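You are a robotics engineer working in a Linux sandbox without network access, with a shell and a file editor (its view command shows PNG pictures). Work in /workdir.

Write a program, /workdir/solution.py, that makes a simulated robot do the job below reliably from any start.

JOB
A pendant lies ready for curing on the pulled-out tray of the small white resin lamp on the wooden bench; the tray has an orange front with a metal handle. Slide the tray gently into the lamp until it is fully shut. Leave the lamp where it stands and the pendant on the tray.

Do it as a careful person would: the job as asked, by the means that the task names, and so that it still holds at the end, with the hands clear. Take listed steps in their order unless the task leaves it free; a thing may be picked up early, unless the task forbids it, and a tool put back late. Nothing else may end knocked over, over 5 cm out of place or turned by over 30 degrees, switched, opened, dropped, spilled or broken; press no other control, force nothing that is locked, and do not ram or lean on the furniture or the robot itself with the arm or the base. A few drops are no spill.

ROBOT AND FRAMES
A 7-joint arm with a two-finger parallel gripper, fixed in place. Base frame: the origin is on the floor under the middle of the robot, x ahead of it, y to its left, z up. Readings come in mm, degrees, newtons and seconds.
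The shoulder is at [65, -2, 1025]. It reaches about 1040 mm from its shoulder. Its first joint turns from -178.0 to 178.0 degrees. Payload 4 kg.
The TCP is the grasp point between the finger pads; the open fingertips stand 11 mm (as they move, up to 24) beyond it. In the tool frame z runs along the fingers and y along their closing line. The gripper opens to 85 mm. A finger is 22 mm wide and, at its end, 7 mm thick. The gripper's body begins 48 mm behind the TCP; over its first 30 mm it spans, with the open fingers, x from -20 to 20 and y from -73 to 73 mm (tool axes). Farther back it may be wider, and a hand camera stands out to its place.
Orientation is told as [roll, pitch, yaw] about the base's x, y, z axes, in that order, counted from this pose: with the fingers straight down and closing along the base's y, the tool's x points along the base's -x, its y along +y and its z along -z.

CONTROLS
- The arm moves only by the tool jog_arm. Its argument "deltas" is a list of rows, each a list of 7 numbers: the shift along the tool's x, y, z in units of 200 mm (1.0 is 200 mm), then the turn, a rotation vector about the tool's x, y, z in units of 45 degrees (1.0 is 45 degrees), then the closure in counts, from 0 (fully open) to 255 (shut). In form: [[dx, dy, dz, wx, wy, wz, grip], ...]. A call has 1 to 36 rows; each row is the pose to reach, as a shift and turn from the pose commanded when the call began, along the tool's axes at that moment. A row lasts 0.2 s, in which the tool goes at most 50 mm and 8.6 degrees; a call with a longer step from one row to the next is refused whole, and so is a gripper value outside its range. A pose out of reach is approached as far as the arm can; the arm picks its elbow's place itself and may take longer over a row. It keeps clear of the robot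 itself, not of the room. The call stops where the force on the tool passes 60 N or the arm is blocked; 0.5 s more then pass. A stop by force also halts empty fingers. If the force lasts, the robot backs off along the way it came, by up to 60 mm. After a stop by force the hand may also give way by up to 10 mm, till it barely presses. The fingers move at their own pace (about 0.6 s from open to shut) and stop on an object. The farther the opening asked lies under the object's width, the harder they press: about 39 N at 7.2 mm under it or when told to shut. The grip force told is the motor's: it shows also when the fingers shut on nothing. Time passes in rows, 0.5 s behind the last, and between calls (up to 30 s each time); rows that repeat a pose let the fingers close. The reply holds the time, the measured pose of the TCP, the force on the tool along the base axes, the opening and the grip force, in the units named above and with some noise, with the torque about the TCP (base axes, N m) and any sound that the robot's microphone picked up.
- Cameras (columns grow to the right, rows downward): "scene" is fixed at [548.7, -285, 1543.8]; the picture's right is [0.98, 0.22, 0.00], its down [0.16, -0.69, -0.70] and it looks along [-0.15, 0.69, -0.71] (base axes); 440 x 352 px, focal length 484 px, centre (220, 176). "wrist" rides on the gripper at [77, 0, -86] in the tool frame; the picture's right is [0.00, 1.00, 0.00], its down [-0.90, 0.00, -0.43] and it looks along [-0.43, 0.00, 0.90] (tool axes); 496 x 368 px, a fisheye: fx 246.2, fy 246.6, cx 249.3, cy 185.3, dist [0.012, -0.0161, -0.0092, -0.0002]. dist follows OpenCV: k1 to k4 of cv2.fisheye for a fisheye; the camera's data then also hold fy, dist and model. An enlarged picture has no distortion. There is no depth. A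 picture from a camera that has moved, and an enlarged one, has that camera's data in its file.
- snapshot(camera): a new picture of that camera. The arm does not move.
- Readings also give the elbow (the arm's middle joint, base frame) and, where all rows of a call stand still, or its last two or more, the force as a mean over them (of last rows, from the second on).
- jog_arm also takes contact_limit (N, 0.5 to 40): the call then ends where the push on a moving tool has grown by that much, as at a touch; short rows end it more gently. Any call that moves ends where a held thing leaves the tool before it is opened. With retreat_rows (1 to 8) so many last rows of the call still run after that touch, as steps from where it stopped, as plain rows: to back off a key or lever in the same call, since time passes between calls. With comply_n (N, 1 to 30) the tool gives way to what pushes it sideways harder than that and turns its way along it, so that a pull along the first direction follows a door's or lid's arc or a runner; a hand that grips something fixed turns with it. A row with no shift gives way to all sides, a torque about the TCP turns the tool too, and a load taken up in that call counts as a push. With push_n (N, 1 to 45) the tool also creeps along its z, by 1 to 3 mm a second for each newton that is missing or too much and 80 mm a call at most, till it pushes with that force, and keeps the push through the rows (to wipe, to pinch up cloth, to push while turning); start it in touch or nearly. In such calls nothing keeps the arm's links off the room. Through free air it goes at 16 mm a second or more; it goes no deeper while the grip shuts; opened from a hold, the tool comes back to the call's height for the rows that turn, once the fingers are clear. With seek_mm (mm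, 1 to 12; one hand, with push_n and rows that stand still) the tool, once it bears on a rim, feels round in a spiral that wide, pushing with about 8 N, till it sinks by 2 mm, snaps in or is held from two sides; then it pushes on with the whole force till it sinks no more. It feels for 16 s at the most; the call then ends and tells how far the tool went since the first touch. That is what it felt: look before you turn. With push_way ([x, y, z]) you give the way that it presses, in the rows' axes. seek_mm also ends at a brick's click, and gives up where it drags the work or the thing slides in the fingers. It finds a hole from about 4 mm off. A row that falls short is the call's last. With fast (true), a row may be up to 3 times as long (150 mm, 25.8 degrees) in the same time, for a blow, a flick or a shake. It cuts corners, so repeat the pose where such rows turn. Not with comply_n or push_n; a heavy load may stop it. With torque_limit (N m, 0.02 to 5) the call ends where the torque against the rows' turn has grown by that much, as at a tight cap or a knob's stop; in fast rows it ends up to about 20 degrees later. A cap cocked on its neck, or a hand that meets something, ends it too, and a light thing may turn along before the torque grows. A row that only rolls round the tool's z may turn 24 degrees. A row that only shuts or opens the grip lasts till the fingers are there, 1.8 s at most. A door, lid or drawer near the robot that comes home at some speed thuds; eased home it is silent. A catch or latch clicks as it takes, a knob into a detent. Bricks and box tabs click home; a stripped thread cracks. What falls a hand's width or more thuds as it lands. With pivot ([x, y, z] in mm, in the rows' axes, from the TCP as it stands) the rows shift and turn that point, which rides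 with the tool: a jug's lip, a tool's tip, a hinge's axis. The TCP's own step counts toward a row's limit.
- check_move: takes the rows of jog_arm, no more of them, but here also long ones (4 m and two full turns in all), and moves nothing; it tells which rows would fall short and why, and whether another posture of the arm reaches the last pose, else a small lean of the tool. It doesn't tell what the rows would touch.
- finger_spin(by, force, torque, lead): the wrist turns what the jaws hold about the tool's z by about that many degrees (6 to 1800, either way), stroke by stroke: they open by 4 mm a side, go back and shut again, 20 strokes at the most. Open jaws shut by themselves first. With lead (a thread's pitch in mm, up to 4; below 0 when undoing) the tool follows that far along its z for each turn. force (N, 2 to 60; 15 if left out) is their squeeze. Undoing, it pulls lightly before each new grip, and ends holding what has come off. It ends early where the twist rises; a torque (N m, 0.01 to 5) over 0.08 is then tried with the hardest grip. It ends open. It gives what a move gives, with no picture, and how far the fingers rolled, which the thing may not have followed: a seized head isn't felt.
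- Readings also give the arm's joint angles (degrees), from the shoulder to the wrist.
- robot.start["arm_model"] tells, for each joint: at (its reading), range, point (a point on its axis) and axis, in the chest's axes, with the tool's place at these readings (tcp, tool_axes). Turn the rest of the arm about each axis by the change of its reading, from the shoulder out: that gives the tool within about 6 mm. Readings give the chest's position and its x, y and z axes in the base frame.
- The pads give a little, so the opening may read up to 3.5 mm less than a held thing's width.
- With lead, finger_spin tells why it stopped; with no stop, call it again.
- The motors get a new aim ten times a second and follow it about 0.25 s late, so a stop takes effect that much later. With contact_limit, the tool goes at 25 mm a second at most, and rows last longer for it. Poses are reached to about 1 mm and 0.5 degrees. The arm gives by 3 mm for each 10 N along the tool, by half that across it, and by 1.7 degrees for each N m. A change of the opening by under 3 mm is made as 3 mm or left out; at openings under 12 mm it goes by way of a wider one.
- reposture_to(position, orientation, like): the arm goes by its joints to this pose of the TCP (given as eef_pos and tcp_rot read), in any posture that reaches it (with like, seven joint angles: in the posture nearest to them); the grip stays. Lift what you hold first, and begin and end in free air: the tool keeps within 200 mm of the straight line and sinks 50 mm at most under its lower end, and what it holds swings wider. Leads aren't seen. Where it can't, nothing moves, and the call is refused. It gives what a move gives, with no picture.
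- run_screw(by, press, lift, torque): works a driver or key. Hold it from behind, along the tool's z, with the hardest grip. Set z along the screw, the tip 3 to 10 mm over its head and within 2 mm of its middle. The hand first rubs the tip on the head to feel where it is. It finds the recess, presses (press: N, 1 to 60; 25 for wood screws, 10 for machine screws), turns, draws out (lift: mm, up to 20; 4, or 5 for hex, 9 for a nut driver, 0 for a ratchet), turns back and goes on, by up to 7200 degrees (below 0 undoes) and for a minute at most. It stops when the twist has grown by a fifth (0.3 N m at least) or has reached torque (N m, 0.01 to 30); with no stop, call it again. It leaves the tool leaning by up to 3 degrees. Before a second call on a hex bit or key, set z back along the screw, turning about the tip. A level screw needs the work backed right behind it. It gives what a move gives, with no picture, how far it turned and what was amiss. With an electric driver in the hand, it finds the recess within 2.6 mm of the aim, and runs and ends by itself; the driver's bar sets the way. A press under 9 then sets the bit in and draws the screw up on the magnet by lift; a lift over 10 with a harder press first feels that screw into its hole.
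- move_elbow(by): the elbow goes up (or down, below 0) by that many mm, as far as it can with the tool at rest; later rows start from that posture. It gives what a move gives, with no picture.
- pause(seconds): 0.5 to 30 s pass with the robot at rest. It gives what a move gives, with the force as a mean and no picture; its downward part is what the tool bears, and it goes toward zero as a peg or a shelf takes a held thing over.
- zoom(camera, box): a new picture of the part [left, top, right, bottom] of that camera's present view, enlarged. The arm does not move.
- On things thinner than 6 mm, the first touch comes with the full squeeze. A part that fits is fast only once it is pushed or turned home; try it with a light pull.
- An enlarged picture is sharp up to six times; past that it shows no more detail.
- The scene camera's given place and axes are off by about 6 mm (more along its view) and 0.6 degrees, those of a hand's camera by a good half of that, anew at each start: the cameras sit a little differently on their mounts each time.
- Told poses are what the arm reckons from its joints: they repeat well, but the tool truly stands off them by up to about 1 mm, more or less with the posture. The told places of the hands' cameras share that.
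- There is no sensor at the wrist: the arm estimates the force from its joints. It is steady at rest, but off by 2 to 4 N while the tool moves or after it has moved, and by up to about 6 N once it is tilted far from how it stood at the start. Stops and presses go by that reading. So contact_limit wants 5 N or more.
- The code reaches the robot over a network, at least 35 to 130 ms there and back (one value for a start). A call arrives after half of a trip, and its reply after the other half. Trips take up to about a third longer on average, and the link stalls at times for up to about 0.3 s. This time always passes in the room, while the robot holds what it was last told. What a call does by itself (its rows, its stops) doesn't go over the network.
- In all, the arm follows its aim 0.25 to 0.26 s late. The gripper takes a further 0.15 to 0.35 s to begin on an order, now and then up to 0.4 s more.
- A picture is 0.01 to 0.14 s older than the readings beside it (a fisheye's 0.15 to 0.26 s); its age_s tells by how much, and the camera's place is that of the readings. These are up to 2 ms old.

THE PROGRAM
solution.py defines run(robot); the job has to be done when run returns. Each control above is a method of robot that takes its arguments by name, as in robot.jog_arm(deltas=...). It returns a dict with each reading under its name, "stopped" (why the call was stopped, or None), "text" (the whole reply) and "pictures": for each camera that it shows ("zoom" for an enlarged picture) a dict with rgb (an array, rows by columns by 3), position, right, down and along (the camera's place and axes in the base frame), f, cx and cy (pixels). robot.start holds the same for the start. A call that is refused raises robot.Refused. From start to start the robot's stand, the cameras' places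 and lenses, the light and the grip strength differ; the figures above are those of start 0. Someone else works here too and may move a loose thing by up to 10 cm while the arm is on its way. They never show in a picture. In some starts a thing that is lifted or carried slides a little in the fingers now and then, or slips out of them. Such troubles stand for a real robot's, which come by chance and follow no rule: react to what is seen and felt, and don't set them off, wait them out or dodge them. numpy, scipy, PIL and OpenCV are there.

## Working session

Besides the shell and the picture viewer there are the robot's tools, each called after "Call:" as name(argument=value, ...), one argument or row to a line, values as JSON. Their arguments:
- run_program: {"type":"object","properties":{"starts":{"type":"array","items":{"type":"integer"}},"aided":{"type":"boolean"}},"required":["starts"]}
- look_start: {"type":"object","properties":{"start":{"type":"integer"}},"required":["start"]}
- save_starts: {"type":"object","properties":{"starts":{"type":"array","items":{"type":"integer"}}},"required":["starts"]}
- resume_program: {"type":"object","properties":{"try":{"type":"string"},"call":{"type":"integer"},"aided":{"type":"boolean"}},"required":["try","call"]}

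Start 0 reads:
t: 0.0
eef_pos: [227.6, 368.6, 1072.6]
tcp_rot: [0.0, -0.2, 0.2]
contact_force: [0.0, 0.0, 0.0]
torque: [0.0, 0.0, 0.0]
grip_width: 85.1
grasp_force: 0.0
joint angles: [64.4, 13.0, -1.4, 86.6, 0.5, 80.3, 114.4]
elbow: [106.1, 82.8, 1434.9]
chest position: [-0.0, -0.1, 1024.8]
chest axes: [[1.0, 0.0004, 0.0], [-0.0004, 1.0, 0.0], [0.0, 0.0, 1.0]]
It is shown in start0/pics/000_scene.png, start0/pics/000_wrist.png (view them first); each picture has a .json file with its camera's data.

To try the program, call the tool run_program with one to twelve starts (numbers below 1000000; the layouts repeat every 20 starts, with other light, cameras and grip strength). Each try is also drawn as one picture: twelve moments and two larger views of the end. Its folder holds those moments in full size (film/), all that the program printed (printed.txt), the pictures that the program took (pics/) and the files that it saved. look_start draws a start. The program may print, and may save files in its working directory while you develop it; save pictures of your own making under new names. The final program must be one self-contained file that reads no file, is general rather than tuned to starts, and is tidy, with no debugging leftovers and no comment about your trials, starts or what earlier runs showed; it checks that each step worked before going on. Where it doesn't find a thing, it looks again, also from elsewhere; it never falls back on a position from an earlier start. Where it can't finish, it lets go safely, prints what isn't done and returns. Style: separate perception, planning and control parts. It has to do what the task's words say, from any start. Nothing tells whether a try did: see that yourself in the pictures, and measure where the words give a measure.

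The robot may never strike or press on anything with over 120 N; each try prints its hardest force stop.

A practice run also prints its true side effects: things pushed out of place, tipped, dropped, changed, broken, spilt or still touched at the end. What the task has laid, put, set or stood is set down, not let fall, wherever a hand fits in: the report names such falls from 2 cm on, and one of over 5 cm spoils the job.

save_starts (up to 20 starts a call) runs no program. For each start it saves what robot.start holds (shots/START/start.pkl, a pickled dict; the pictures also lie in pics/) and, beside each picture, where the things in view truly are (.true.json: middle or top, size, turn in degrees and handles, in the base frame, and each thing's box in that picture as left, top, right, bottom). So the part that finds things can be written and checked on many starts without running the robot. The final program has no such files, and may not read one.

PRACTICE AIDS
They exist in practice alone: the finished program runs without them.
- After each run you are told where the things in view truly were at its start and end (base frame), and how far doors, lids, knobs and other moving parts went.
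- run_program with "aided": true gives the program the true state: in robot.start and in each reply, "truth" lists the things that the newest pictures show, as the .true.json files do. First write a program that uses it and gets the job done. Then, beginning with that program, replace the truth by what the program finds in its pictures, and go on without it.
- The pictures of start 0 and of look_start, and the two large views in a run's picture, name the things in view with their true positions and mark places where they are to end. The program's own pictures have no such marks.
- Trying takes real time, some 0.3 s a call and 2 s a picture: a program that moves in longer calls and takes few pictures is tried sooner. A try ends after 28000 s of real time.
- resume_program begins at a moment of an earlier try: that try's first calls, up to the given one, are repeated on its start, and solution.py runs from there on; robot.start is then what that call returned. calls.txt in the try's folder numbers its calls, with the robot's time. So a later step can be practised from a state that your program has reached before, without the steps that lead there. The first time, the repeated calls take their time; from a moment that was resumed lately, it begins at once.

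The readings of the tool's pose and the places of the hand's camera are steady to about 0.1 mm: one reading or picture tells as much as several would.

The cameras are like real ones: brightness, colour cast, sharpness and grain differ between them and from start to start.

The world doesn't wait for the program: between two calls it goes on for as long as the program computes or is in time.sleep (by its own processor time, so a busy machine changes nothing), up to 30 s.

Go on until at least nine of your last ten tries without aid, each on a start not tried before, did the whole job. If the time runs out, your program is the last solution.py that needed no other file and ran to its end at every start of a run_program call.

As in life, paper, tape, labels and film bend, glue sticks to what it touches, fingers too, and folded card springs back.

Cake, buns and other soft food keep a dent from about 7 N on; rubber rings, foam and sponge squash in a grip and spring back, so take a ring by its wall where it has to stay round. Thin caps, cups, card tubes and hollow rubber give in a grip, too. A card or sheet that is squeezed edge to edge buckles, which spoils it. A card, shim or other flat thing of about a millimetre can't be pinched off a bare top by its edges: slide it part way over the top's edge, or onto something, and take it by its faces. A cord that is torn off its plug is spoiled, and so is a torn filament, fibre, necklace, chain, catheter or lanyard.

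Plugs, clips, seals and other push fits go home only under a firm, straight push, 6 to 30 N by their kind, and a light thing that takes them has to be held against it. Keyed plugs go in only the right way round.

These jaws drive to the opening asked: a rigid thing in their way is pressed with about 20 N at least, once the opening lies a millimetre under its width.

```bash
cd /workdir; ls -laR . | head -50; cat start0/pics/*.json
```

```text
.:
total 16
drwxr-xr-x  4 agent agent 4096 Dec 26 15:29 .
drwxr-xr-x 22 root  root  4096 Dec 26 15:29 ..
drwxr-xr-x  2 agent agent 4096 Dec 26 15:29 pics
drwxr-xr-x  3 agent agent 4096 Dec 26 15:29 start0

./pics:
total 8
drwxr-xr-x 2 agent agent 4096 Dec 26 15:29 .
drwxr-xr-x 4 agent agent 4096 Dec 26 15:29 ..

./start0:
total 12
drwxr-xr-x 3 agent agent 4096 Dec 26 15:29 .
drwxr-xr-x 4 agent agent 4096 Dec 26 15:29 ..
drwxr-xr-x 2 agent agent 4096 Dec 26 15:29 pics

./start0/pics:
total 524
drwxr-xr-x 2 agent agent   4096 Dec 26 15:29 .
drwxr-xr-x 3 agent agent   4096 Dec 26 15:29 ..
-rw-r--r-- 1 agent agent    195 Jan  1  1970 000_scene.json
-rw-r--r-- 1 agent agent 268484 Jan  1  1970 000_scene.png
-rw-r--r-- 1 agent agent    269 Jan  1  1970 000_wrist.json
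-rw-r--r-- 1 agent agent 249776 Jan  1  1970 000_wrist.png
{"position": [548.7, -285.0, 1543.8], "right": [0.9757, 0.219, 0.0], "down": [0.1556, -0.6933, -0.7037], "along": [-0.1541, 0.6866, -0.7105], "f": 483.6, "cx": 220.0, "cy": 176.0, "age_s": 0.057}{"position": [150.5, 367.7, 1158.6], "right": [-0.0054, 1.0, -0.0014], "down": [0.9008, 0.0054, 0.4344], "along": [0.4344, 0.0011, -0.9008], "f": 246.2, "cx": 249.3, "cy": 185.3, "fy": 246.6, "dist": [0.012, -0.0161, -0.0092, -0.0002], "model": "fisheye", "age_s": 0.2}
```

View /workdir/start0/pics/000_scene.png

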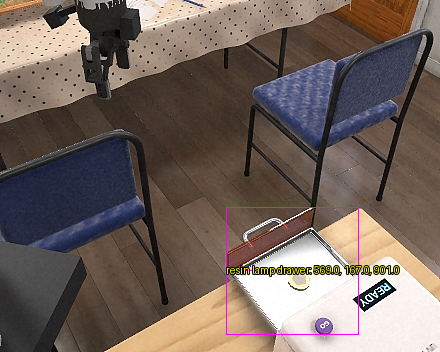

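View /workdir/start0/pics/000_wrist.png

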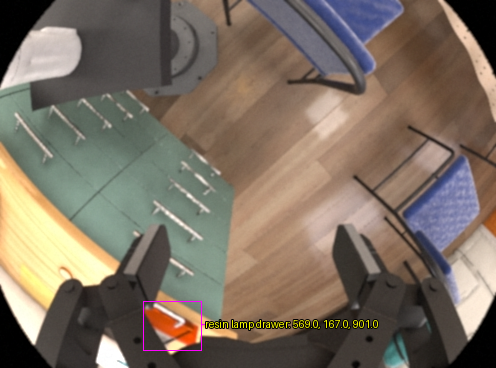

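Call:
save_starts(
  starts=[0,1,2,3,4,5,6,7,8,9,10,11,12,13,14,15,16,17,18,19],
)

```text
shots/0: start.pkl, pics/000_scene.true.json, pics/000_wrist.true.json
shots/1: start.pkl, pics/000_scene.true.json, pics/000_wrist.true.json
shots/2: start.pkl, pics/000_scene.true.json, pics/000_wrist.true.json
shots/3: start.pkl, pics/000_scene.true.json, pics/000_wrist.true.json
shots/4: start.pkl, pics/000_scene.true.json, pics/000_wrist.true.json
shots/5: start.pkl, pics/000_scene.true.json, pics/000_wrist.true.json
shots/6: start.pkl, pics/000_scene.true.json, pics/000_wrist.true.json
shots/7: start.pkl, pics/000_scene.true.json, pics/000_wrist.true.json
shots/8: start.pkl, pics/000_scene.true.json, pics/000_wrist.true.json
shots/9: start.pkl, pics/000_scene.true.json, pics/000_wrist.true.json
shots/10: start.pkl, pics/000_scene.true.json, pics/000_wrist.true.json
shots/11: start.pkl, pics/000_scene.true.json, pics/000_wrist.true.json
shots/12: start.pkl, pics/000_scene.true.json, pics/000_wrist.true.json
shots/13: start.pkl, pics/000_scene.true.json, pics/000_wrist.true.json
shots/14: start.pkl, pics/000_scene.true.json, pics/000_wrist.true.json
shots/15: start.pkl, pics/000_scene.true.json, pics/000_wrist.true.json
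shots/16: start.pkl, pics/000_scene.true.json, pics/000_wrist.true.json
shots/17: start.pkl, pics/000_scene.true.json, pics/000_wrist.true.json
shots/18: start.pkl, pics/000_scene.true.json, pics/000_wrist.true.json
shots/19: start.pkl, pics/000_scene.true.json, pics/000_wrist.true.json
```

Call:
look_start(
  start=1,
)

```text
t: 0.0
eef_pos: [439.7, 17.1, 1115.2]
tcp_rot: [0.1, 0.0, 0.0]
contact_force: [0.0, 0.0, 0.0]
torque: [0.0, 0.0, 0.0]
grip_width: 85.1
grasp_force: 0.1
joint angles: [125.9, -36.7, 79.2, 85.4, 36.6, 100.0, 138.1]
elbow: [213.1, -193.0, 1365.9]
chest position: [-0.0, -0.1, 1024.9]
chest axes: [[1.0, 0.0, 0.0], [0.0, 1.0, 0.0], [0.0, 0.0, 1.0]]
pictures: runs/002_start1/pics/000_scene.png, runs/002_start1/pics/000_wrist.png
```

```bash
cd /workdir; ls shots/0 shots/0/pics; for i in 0 1 2; do cat shots/$i/pics/*.true.json; echo; done; python3 -c "
import pickle
d=pickle.load(open('shots/0/start.pkl','rb'))
for k,v in d.items():
    if k=='pictures':
        for c,p in v.items(): print(c,{a:(b if a!='rgb' else b.shape) for a,b in p.items()})
    else: print(k,v)
"; nproc; python3 -c "import cv2,scipy,numpy;print(cv2.__version__,scipy.__version__,numpy.__version__)"; pip list 2>/dev/null
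```

```text
shots/0:
pics
start.pkl

shots/0/pics:
000_scene.json
000_scene.png
000_scene.true.json
000_wrist.json
000_wrist.png
000_wrist.true.json
{"time_s": 0.0, "things": [{"name": "resin lamp drawer", "centre": [569.0, 167.0, 901.0], "handles": [[509.0, 226.0, 915.0]], "moves": "slides", "axis": [-0.71, 0.71, 0.0], "now": 135.0, "shut_open": [0.0, 135.0], "box": [226, 207, 358, 334]}]}{"time_s": 0.0, "things": [{"name": "resin lamp drawer", "centre": [569.0, 167.0, 901.0], "handles": [[509.0, 226.0, 915.0]], "moves": "slides", "axis": [-0.71, 0.71, 0.0], "now": 135.0, "shut_open": [0.0, 135.0], "box": [143, 301, 201, 350]}]}
{"time_s": 0.0, "things": [{"name": "resin lamp drawer", "centre": [639.0, 238.0, 901.0], "handles": [[580.0, 297.0, 915.0]], "moves": "slides", "axis": [-0.71, 0.71, 0.0], "now": 135.0, "shut_open": [0.0, 135.0], "box": [161, 221, 307, 352]}, {"name": "jewellery polisher lid", "centre": [401.0, -232.0, 1056.0], "handles": [[375.0, -206.0, 1076.0]], "moves": "turns", "axis": [0.71, 0.71, 0.0], "pivot": [455.0, -285.0, 1056.0], "now": -0.0, "shut_open": [0.0, 105.0], "box": [0, 31, 49, 78]}, {"name": "resin pendant", "centre": [561.0, 52.0, 883.0], "size": [36.0, 43.0, 7.0], "yaw": -45.0, "tilt": 0, "foot_top_z": [880.0, 887.0], "box": [126, 217, 149, 239]}, {"name": "polisher bowl", "centre": [401.0, -237.0, 1015.0], "size": [131.0, 121.0, 70.0], "yaw": -135.0, "tilt": 0, "foot_top_z": [980.0, 1050.0], "box": [0, 37, 56, 111]}, {"name": "jewellery polisher felt disc", "centre": [404.0, -234.0, 988.0], "moves": "turns", "axis": [0.0, 0.0, 1.0], "pivot": [404.0, -234.0, 988.0], "now": -0.0, "shut_open": [0.0, 360.0], "box": [0, 69, 51, 106]}, {"name": "jewellery polisher start button", "centre": [298.0, -199.0, 987.0], "handles": [[298.0, -199.0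, 990.0]], "moves": "slides", "axis": [0.0, 0.0, -1.0], "now": -0.0, "shut_open": [0.0, 3.0], "box": [63, 55, 75, 64]}, {"name": "resin lamp start button", "centre": [687.0, 105.0, 982.0], "handles": [[687.0, 105.0, 985.0]], "moves": "slides", "axis": [0.0, 0.0, -1.0], "now": -0.0, "shut_open": [0.0, 3.0], "box": [117, 259, 134, 276]}, {"name": "jewellery polisher", "centre": [390.0, -220.0, 966.0], "size": [170.0, 210.0, 172.0], "yaw": -135.0, "tilt": 0, "foot_top_z": [880.0, 1052.0], "box": [0, 54, 109, 168]}, {"name": "polishing cloth", "centre": [669.0, -141.0, 881.0], "corners": [[671.0, -46.0, 881.0], [568.0, -137.0, 881.0], [663.0, -237.0, 881.0], [766.0, -146.0, 881.0]], "top_z": 883.0, "own_corners": [[568.0, -137.0, 881.0], [663.0, -237.0, 881.0], [766.0, -146.0, 881.0], [671.0, -46.0, 881.0]], "lies_open": 1.0, "box": [0, 206, 48, 291]}, {"name": "resin pendant", "centre": [657.0, 225.0, 897.0], "size": [36.0, 43.0, 7.0], "yaw": -45.0, "tilt": 0, "foot_top_z": [894.0, 901.0], "box": [208, 292, 234, 320]}, {"name": "resin lamp", "centre": [761.0, 116.0, 927.0], "size": [200.0, 170.0, 95.0], "yaw": -135.0, "tilt": 0, "foot_top_z": [880.0, 975.0], "box": [21, 242, 200, 352]}, {"name": "top right findings chest drawer", "centre": [413.0, -182.0, 743.0], "handles": [[285.0, -54.0, 757.0]], "moves": "slides", "axis": [-0.71, 0.71, 0.0], "now": 0.0, "shut_open": [0.0, 325.0]}, {"name": "jewellery polisher cord", "centre": [515.0, -338.0, 892.0], "corners": [[552.0, -380.0, 911.0], [464.0, -294.0, 910.0], [463.0, -298.0, 904.0], [551.0, -381.0, 903.0]], "top_z": 925.0}, {"name": "jewellery polisher plug", "centre": [558.0, -388.0, 955.0], "size": [36.0, 40.0, 43.0], "yaw": -135.0, "tilt": 90, "foot_top_z": [935.0, 975.0]}, {"name": "bangle", "centre": [177.0, -262.0,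 883.0], "size": [72.0, 72.0, 6.0], "yaw": -45.0, "tilt": 0, "foot_top_z": [880.0, 886.0], "box": [79, 56, 98, 73]}]}{"time_s": 0.0, "things": [{"name": "resin lamp drawer", "centre": [639.0, 238.0, 901.0], "handles": [[580.0, 297.0, 915.0]], "moves": "slides", "axis": [-0.71, 0.71, 0.0], "now": 135.0, "shut_open": [0.0, 135.0], "box": [304, 199, 426, 303]}, {"name": "jewellery polisher lid", "centre": [401.0, -232.0, 1056.0], "handles": [[375.0, -206.0, 1076.0]], "moves": "turns", "axis": [0.71, 0.71, 0.0], "pivot": [455.0, -285.0, 1056.0], "now": -0.0, "shut_open": [0.0, 105.0], "box": [-20, 64, 52, 219]}, {"name": "resin pendant", "centre": [561.0, 52.0, 883.0], "size": [36.0, 43.0, 7.0], "yaw": -45.0, "tilt": 0, "foot_top_z": [880.0, 887.0], "box": [258, 198, 282, 221]}, {"name": "polisher bowl", "centre": [401.0, -237.0, 1015.0], "size": [131.0, 121.0, 70.0], "yaw": -135.0, "tilt": 0, "foot_top_z": [980.0, 1050.0], "box": [-21, 59, 87, 216]}, {"name": "jewellery polisher felt disc", "centre": [404.0, -234.0, 988.0], "moves": "turns", "axis": [0.0, 0.0, 1.0], "pivot": [404.0, -234.0, 988.0], "now": -0.0, "shut_open": [0.0, 360.0], "box": [8, 80, 75, 179]}, {"name": "jewellery polisher start button", "centre": [298.0, -199.0, 987.0], "handles": [[298.0, -199.0, 990.0]], "moves": "slides", "axis": [0.0, 0.0, -1.0], "now": -0.0, "shut_open": [0.0, 3.0], "box": [35, 27, 61, 58]}, {"name": "resin lamp start button", "centre": [687.0, 105.0, 982.0], "handles": [[687.0, 105.0, 985.0]], "moves": "slides", "axis": [0.0, 0.0, -1.0], "now": -0.0, "shut_open": [0.0, 3.0], "box": [299, 306, 314, 318]}, {"name": "jewellery polisher", "centre": [390.0, -220.0, 966.0], "size": [170.0, 210.0, 172.0], "yaw": -135.0, "tilt": 0, "foot_top_z": [880.0, 1052.0], "box": [-11, -23, 181, 231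]}, {"name": "polishing cloth", "centre": [669.0, -141.0, 881.0], "corners": [[671.0, -46.0, 881.0], [568.0, -137.0, 881.0], [663.0, -237.0, 881.0], [766.0, -146.0, 881.0]], "top_z": 883.0, "own_corners": [[568.0, -137.0, 881.0], [663.0, -237.0, 881.0], [766.0, -146.0, 881.0], [671.0, -46.0, 881.0]], "lies_open": 1.0, "box": [114, 213, 214, 296]}, {"name": "resin pendant", "centre": [657.0, 225.0, 897.0], "size": [36.0, 43.0, 7.0], "yaw": -45.0, "tilt": 0, "foot_top_z": [894.0, 901.0]}, {"name": "resin lamp", "centre": [761.0, 116.0, 927.0], "size": [200.0, 170.0, 95.0], "yaw": -135.0, "tilt": 0, "foot_top_z": [880.0, 975.0], "box": [230, 242, 368, 351]}, {"name": "top right findings chest drawer", "centre": [413.0, -182.0, 743.0], "handles": [[285.0, -54.0, 757.0]], "moves": "slides", "axis": [-0.71, 0.71, 0.0], "now": 0.0, "shut_open": [0.0, 325.0], "box": [164, -2, 245, 67]}, {"name": "jewellery polisher cord", "centre": [515.0, -338.0, 892.0], "corners": [[552.0, -380.0, 911.0], [464.0, -294.0, 910.0], [463.0, -298.0, 904.0], [551.0, -381.0, 903.0]], "top_z": 925.0, "box": [35, 197, 47, 213]}, {"name": "jewellery polisher plug", "centre": [558.0, -388.0, 955.0], "size": [36.0, 40.0, 43.0], "yaw": -135.0, "tilt": 90, "foot_top_z": [935.0, 975.0], "box": [12, 206, 38, 238]}, {"name": "bangle", "centre": [177.0, -262.0, 883.0], "size": [72.0, 72.0, 6.0], "yaw": -45.0, "tilt": 0, "foot_top_z": [880.0, 886.0], "box": [39, -43, 103, 21]}]}
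{"time_s": 0.0, "things": [{"name": "resin lamp drawer", "centre": [604.0, 202.0, 901.0], "handles": [[544.0, 262.0, 915.0]], "moves": "slides", "axis": [-0.71, 0.71, 0.0], "now": 135.0, "shut_open": [0.0, 135.0], "box": [167, 226, 297, 352]}, {"name": "jewellery polisher lid", "centre": [366.0, -267.0, 1056.0], "handles": [[340.0, -241.0, 1076.0]], "moves": "turns", "axis": [0.71, 0.71, 0.0], "pivot": [419.0, -320.0, 1056.0], "now": -0.0, "shut_open": [0.0, 105.0], "box": [92, 0, 135, 22]}, {"name": "polisher bowl", "centre": [366.0, -272.0, 1015.0], "size": [131.0, 121.0, 70.0], "yaw": -135.0, "tilt": 0, "foot_top_z": [980.0, 1050.0], "box": [69, 0, 138, 55]}, {"name": "jewellery polisher felt disc", "centre": [368.0, -269.0, 988.0], "moves": "turns", "axis": [0.0, 0.0, 1.0], "pivot": [368.0, -269.0, 988.0], "now": -0.0, "shut_open": [0.0, 360.0], "box": [76, 12, 134, 50]}, {"name": "jewellery polisher", "centre": [354.0, -255.0, 966.0], "size": [170.0, 210.0, 172.0], "yaw": -135.0, "tilt": 0, "foot_top_z": [880.0, 1052.0], "box": [60, 4, 179, 104]}, {"name": "jewellery polisher start button", "centre": [262.0, -234.0, 987.0], "handles": [[262.0, -234.0, 990.0]], "moves": "slides", "axis": [0.0, 0.0, -1.0], "now": -0.0, "shut_open": [0.0, 3.0], "box": [152, 5, 163, 15]}, {"name": "polishing cloth", "centre": [634.0, -176.0, 881.0], "corners": [[635.0, -81.0, 881.0], [533.0, -173.0, 881.0], [628.0, -272.0, 881.0], [731.0, -181.0, 881.0]], "top_z": 883.0, "own_corners": [[533.0, -173.0, 881.0], [628.0, -272.0, 881.0], [731.0, -181.0, 881.0], [635.0, -81.0, 881.0]], "lies_open": 1.0, "box": [0, 147, 90, 222]}, {"name": "jewellery polisher cord", "centre": [480.0, -373.0, 892.0], "corners": [[517.0, -416.0, 911.0], [429.0, -330.0, 910.0], [428.0, -334.0, 904.0], [516.0, -416.0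, 903.0]], "top_z": 925.0, "box": [2, 70, 62, 87]}, {"name": "jewellery polisher plug", "centre": [523.0, -424.0, 955.0], "size": [36.0, 40.0, 43.0], "yaw": -135.0, "tilt": 90, "foot_top_z": [935.0, 975.0], "box": [0, 43, 7, 70]}, {"name": "resin pendant", "centre": [526.0, 17.0, 883.0], "size": [36.0, 43.0, 7.0], "yaw": -45.0, "tilt": 0, "foot_top_z": [880.0, 887.0], "box": [161, 186, 182, 209]}, {"name": "resin lamp start button", "centre": [651.0, 70.0, 982.0], "handles": [[651.0, 70.0, 985.0]], "moves": "slides", "axis": [0.0, 0.0, -1.0], "now": -0.0, "shut_open": [0.0, 3.0], "box": [128, 236, 144, 252]}, {"name": "resin lamp", "centre": [725.0, 81.0, 927.0], "size": [200.0, 170.0, 95.0], "yaw": -135.0, "tilt": 0, "foot_top_z": [880.0, 975.0], "box": [36, 221, 175, 352]}, {"name": "bangle", "centre": [205.0, -361.0, 883.0], "size": [72.0, 72.0, 6.0], "yaw": -45.0, "tilt": 0, "foot_top_z": [880.0, 886.0], "box": [126, 3, 146, 7]}, {"name": "bangle", "centre": [141.0, -297.0, 883.0], "size": [72.0, 72.0, 6.0], "yaw": -45.0, "tilt": 0, "foot_top_z": [880.0, 886.0], "box": [165, 0, 193, 21]}, {"name": "resin lamp cord", "centre": [835.0, -21.0, 892.0], "corners": [[870.0, -62.0, 911.0], [786.0, 21.0, 910.0], [785.0, 16.0, 904.0], [869.0, -62.0, 904.0]], "top_z": 925.0, "box": [0, 326, 38, 343]}, {"name": "resin pendant", "centre": [622.0, 189.0, 897.0], "size": [36.0, 43.0, 7.0], "yaw": -45.0, "tilt": 0, "foot_top_z": [894.0, 901.0], "box": [206, 285, 230, 315]}]}{"time_s": 0.0, "things": [{"name": "resin lamp drawer", "centre": [604.0, 202.0, 901.0], "handles": [[544.0, 262.0, 915.0]], "moves": "slides", "axis": [-0.71, 0.71, 0.0], "now": 135.0, "shut_open": [0.0, 135.0], "box": [407, 170, 498, 280]}, {"name": "jewellery polisher lid", "centre": [366.0, -267.0, 1056.0],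 "handles": [[340.0, -241.0, 1076.0]], "moves": "turns", "axis": [0.71, 0.71, 0.0], "pivot": [419.0, -320.0, 1056.0], "now": -0.0, "shut_open": [0.0, 105.0], "box": [-21, -83, 203, 167]}, {"name": "polisher bowl", "centre": [366.0, -272.0, 1015.0], "size": [131.0, 121.0, 70.0], "yaw": -135.0, "tilt": 0, "foot_top_z": [980.0, 1050.0], "box": [-20, -84, 218, 160]}, {"name": "jewellery polisher felt disc", "centre": [368.0, -269.0, 988.0], "moves": "turns", "axis": [0.0, 0.0, 1.0], "pivot": [368.0, -269.0, 988.0], "now": -0.0, "shut_open": [0.0, 360.0], "box": [46, -38, 198, 122]}, {"name": "jewellery polisher", "centre": [354.0, -255.0, 966.0], "size": [170.0, 210.0, 172.0], "yaw": -135.0, "tilt": 0, "foot_top_z": [880.0, 1052.0], "box": [0, -83, 328, 179]}, {"name": "jewellery polisher start button", "centre": [262.0, -234.0, 987.0], "handles": [[262.0, -234.0, 990.0]], "moves": "slides", "axis": [0.0, 0.0, -1.0], "now": -0.0, "shut_open": [0.0, 3.0], "box": [150, -80, 185, -64]}, {"name": "polishing cloth", "centre": [634.0, -176.0, 881.0], "corners": [[635.0, -81.0, 881.0], [533.0, -173.0, 881.0], [628.0, -272.0, 881.0], [731.0, -181.0, 881.0]], "top_z": 883.0, "own_corners": [[533.0, -173.0, 881.0], [628.0, -272.0, 881.0], [731.0, -181.0, 881.0], [635.0, -81.0, 881.0]], "lies_open": 1.0, "box": [181, 185, 314, 290]}, {"name": "jewellery polisher cord", "centre": [480.0, -373.0, 892.0], "corners": [[517.0, -416.0, 911.0], [429.0, -330.0, 910.0], [428.0, -334.0, 904.0], [516.0, -416.0, 903.0]], "top_z": 925.0, "box": [67, 150, 109, 188]}, {"name": "jewellery polisher plug", "centre": [523.0, -424.0, 955.0], "size": [36.0, 40.0, 43.0], "yaw": -135.0, "tilt": 90, "foot_top_z": [935.0, 975.0], "box": [32, 179, 69, 221]}, {"name": "resin pendant", "centre": [526.0, 17.0, 883.0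], "size": [36.0, 43.0, 7.0], "yaw": -45.0, "tilt": 0, "foot_top_z": [880.0, 887.0], "box": [377, 166, 401, 193]}, {"name": "resin lamp start button", "centre": [651.0, 70.0, 982.0], "handles": [[651.0, 70.0, 985.0]], "moves": "slides", "axis": [0.0, 0.0, -1.0], "now": -0.0, "shut_open": [0.0, 3.0]}, {"name": "resin lamp", "centre": [725.0, 81.0, 927.0], "size": [200.0, 170.0, 95.0], "yaw": -135.0, "tilt": 0, "foot_top_z": [880.0, 975.0], "box": [313, 216, 466, 363]}, {"name": "bangle", "centre": [205.0, -361.0, 883.0], "size": [72.0, 72.0, 6.0], "yaw": -45.0, "tilt": 0, "foot_top_z": [880.0, 886.0], "box": [108, -66, 132, -52]}, {"name": "bangle", "centre": [141.0, -297.0, 883.0], "size": [72.0, 72.0, 6.0], "yaw": -45.0, "tilt": 0, "foot_top_z": [880.0, 886.0]}, {"name": "resin lamp cord", "centre": [835.0, -21.0, 892.0], "corners": [[870.0, -62.0, 911.0], [786.0, 21.0, 910.0], [785.0, 16.0, 904.0], [869.0, -62.0, 904.0]], "top_z": 925.0, "box": [301, 317, 337, 345]}, {"name": "resin pendant", "centre": [622.0, 189.0, 897.0], "size": [36.0, 43.0, 7.0], "yaw": -45.0, "tilt": 0, "foot_top_z": [894.0, 901.0], "box": [444, 223, 461, 244]}]}
stopped None
text t: 0.0
eef_pos: [227.6, 368.6, 1072.6]
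tcp_rot: [0.0, -0.2, 0.2]
contact_force: [0.0, 0.0, 0.0]
torque: [0.0, 0.0, 0.0]
grip_width: 85.1
grasp_force: 0.0
joint angles: [64.4, 13.0, -1.4, 86.6, 0.5, 80.3, 114.4]
elbow: [106.1, 82.8, 1434.9]
chest position: [-0.0, -0.1, 1024.8]
chest axes: [[1.0, 0.0004, 0.0], [-0.0004, 1.0, 0.0], [0.0, 0.0, 1.0]]
t 0.0
eef_pos [227.6, 368.6, 1072.6]
tcp_rot [0.0, -0.2, 0.2]
contact_force [0.0, 0.0, 0.0]
torque [0.0, 0.0, 0.0]
grip_width 85.1
grasp_force 0.0
joint angles [64.4, 13.0, -1.4, 86.6, 0.5, 80.3, 114.4]
elbow [106.1, 82.8, 1434.9]
chest position [-0.0, -0.1, 1024.8]
chest axes [[1.0, 0.0004, 0.0], [-0.0004, 1.0, 0.0], [0.0, 0.0, 1.0]]
scene {'position': array([ 548.7, -285. , 1543.8]), 'right': array([0.9757, 0.219 , 0.    ]), 'down': array([ 0.1556, -0.6933, -0.7037]), 'along': array([-0.1541,  0.6866, -0.7105]), 'f': 483.6, 'cx': 220.0, 'cy': 176.0, 'age_s': 0.057, 'rgb': (352, 440, 3)}
wrist {'position': array([ 150.5,  367.7, 1158.6]), 'right': array([-0.0054,  1.    , -0.0014]), 'down': array([0.9008, 0.0054, 0.4344]), 'along': array([ 0.4344,  0.0011, -0.9008]), 'f': 246.2, 'cx': 249.3, 'cy': 185.3, 'fy': 246.6, 'dist': array([ 0.012 , -0.0161, -0.0092, -0.0002]), 'model': 'fisheye', 'age_s': 0.2, 'rgb': (368, 496, 3)}
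arm_model {'at': [64.36, 13.03, -1.42, 86.61, 0.51, 80.28, 114.38], 'range': [[-175.0, 175.0], [-126.0, 126.0], [-175.0, 175.0], [2.0, 145.0], [-175.0, 175.0], [-117.0, 117.0], [-175.0, 175.0]], 'point': [[60.0, 0.0, -128.4], [64.8, -2.3, 0.0], [91.1, 37.7, 205.0], [105.8, 83.1, 410.0], [184.3, 273.1, 375.1], [226.9, 368.4, 357.3], [227.4, 368.5, 189.9]], 'axis': [[0.0, 0.0, 1.0], [-0.9015, 0.4328, 0.0], [-0.0976, -0.2033, -0.9742], [-0.9117, 0.4108, 0.0056], [-0.4041, -0.8992, 0.1675], [-0.9123, 0.4094, -0.0033], [-0.0035, 0.0, 1.0]], 'slides': [False, False, False, False, False, False, False], 'tcp': [227.9, 368.5, 47.8], 'tool_axes': [[-1.0, -0.0037, -0.0035], [-0.0037, 1.0, 0.0], [0.0035, 0.0, -1.0]]}
2
4.12.0 1.16.1 2.3.5
```

```bash
cd /workdir; mkdir -p dev; cat > dev/sheet.py <<'E'
import pickle,numpy as np,cv2
for cam in ['scene','wrist']:
  for h in range(2):
    ims=[]
    for i in range(h*10,h*10+10):
        d=pickle.load(open(f'shots/{i}/start.pkl','rb'))
        im=np.array(d['pictures'][cam]['rgb'])[:,:,::-1].copy()
        cv2.putText(im,str(i),(5,20),0,0.7,(0,255,0),2)
        ims.append(im)
    ims+= [np.zeros_like(im)]*2
    cv2.imwrite(f'dev/sheet_{cam}{h}.png',np.vstack([np.hstack(ims[r*4:r*4+4]) for r in range(3)]))
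E
python3 dev/sheet.py
```

```text
(no output)
```

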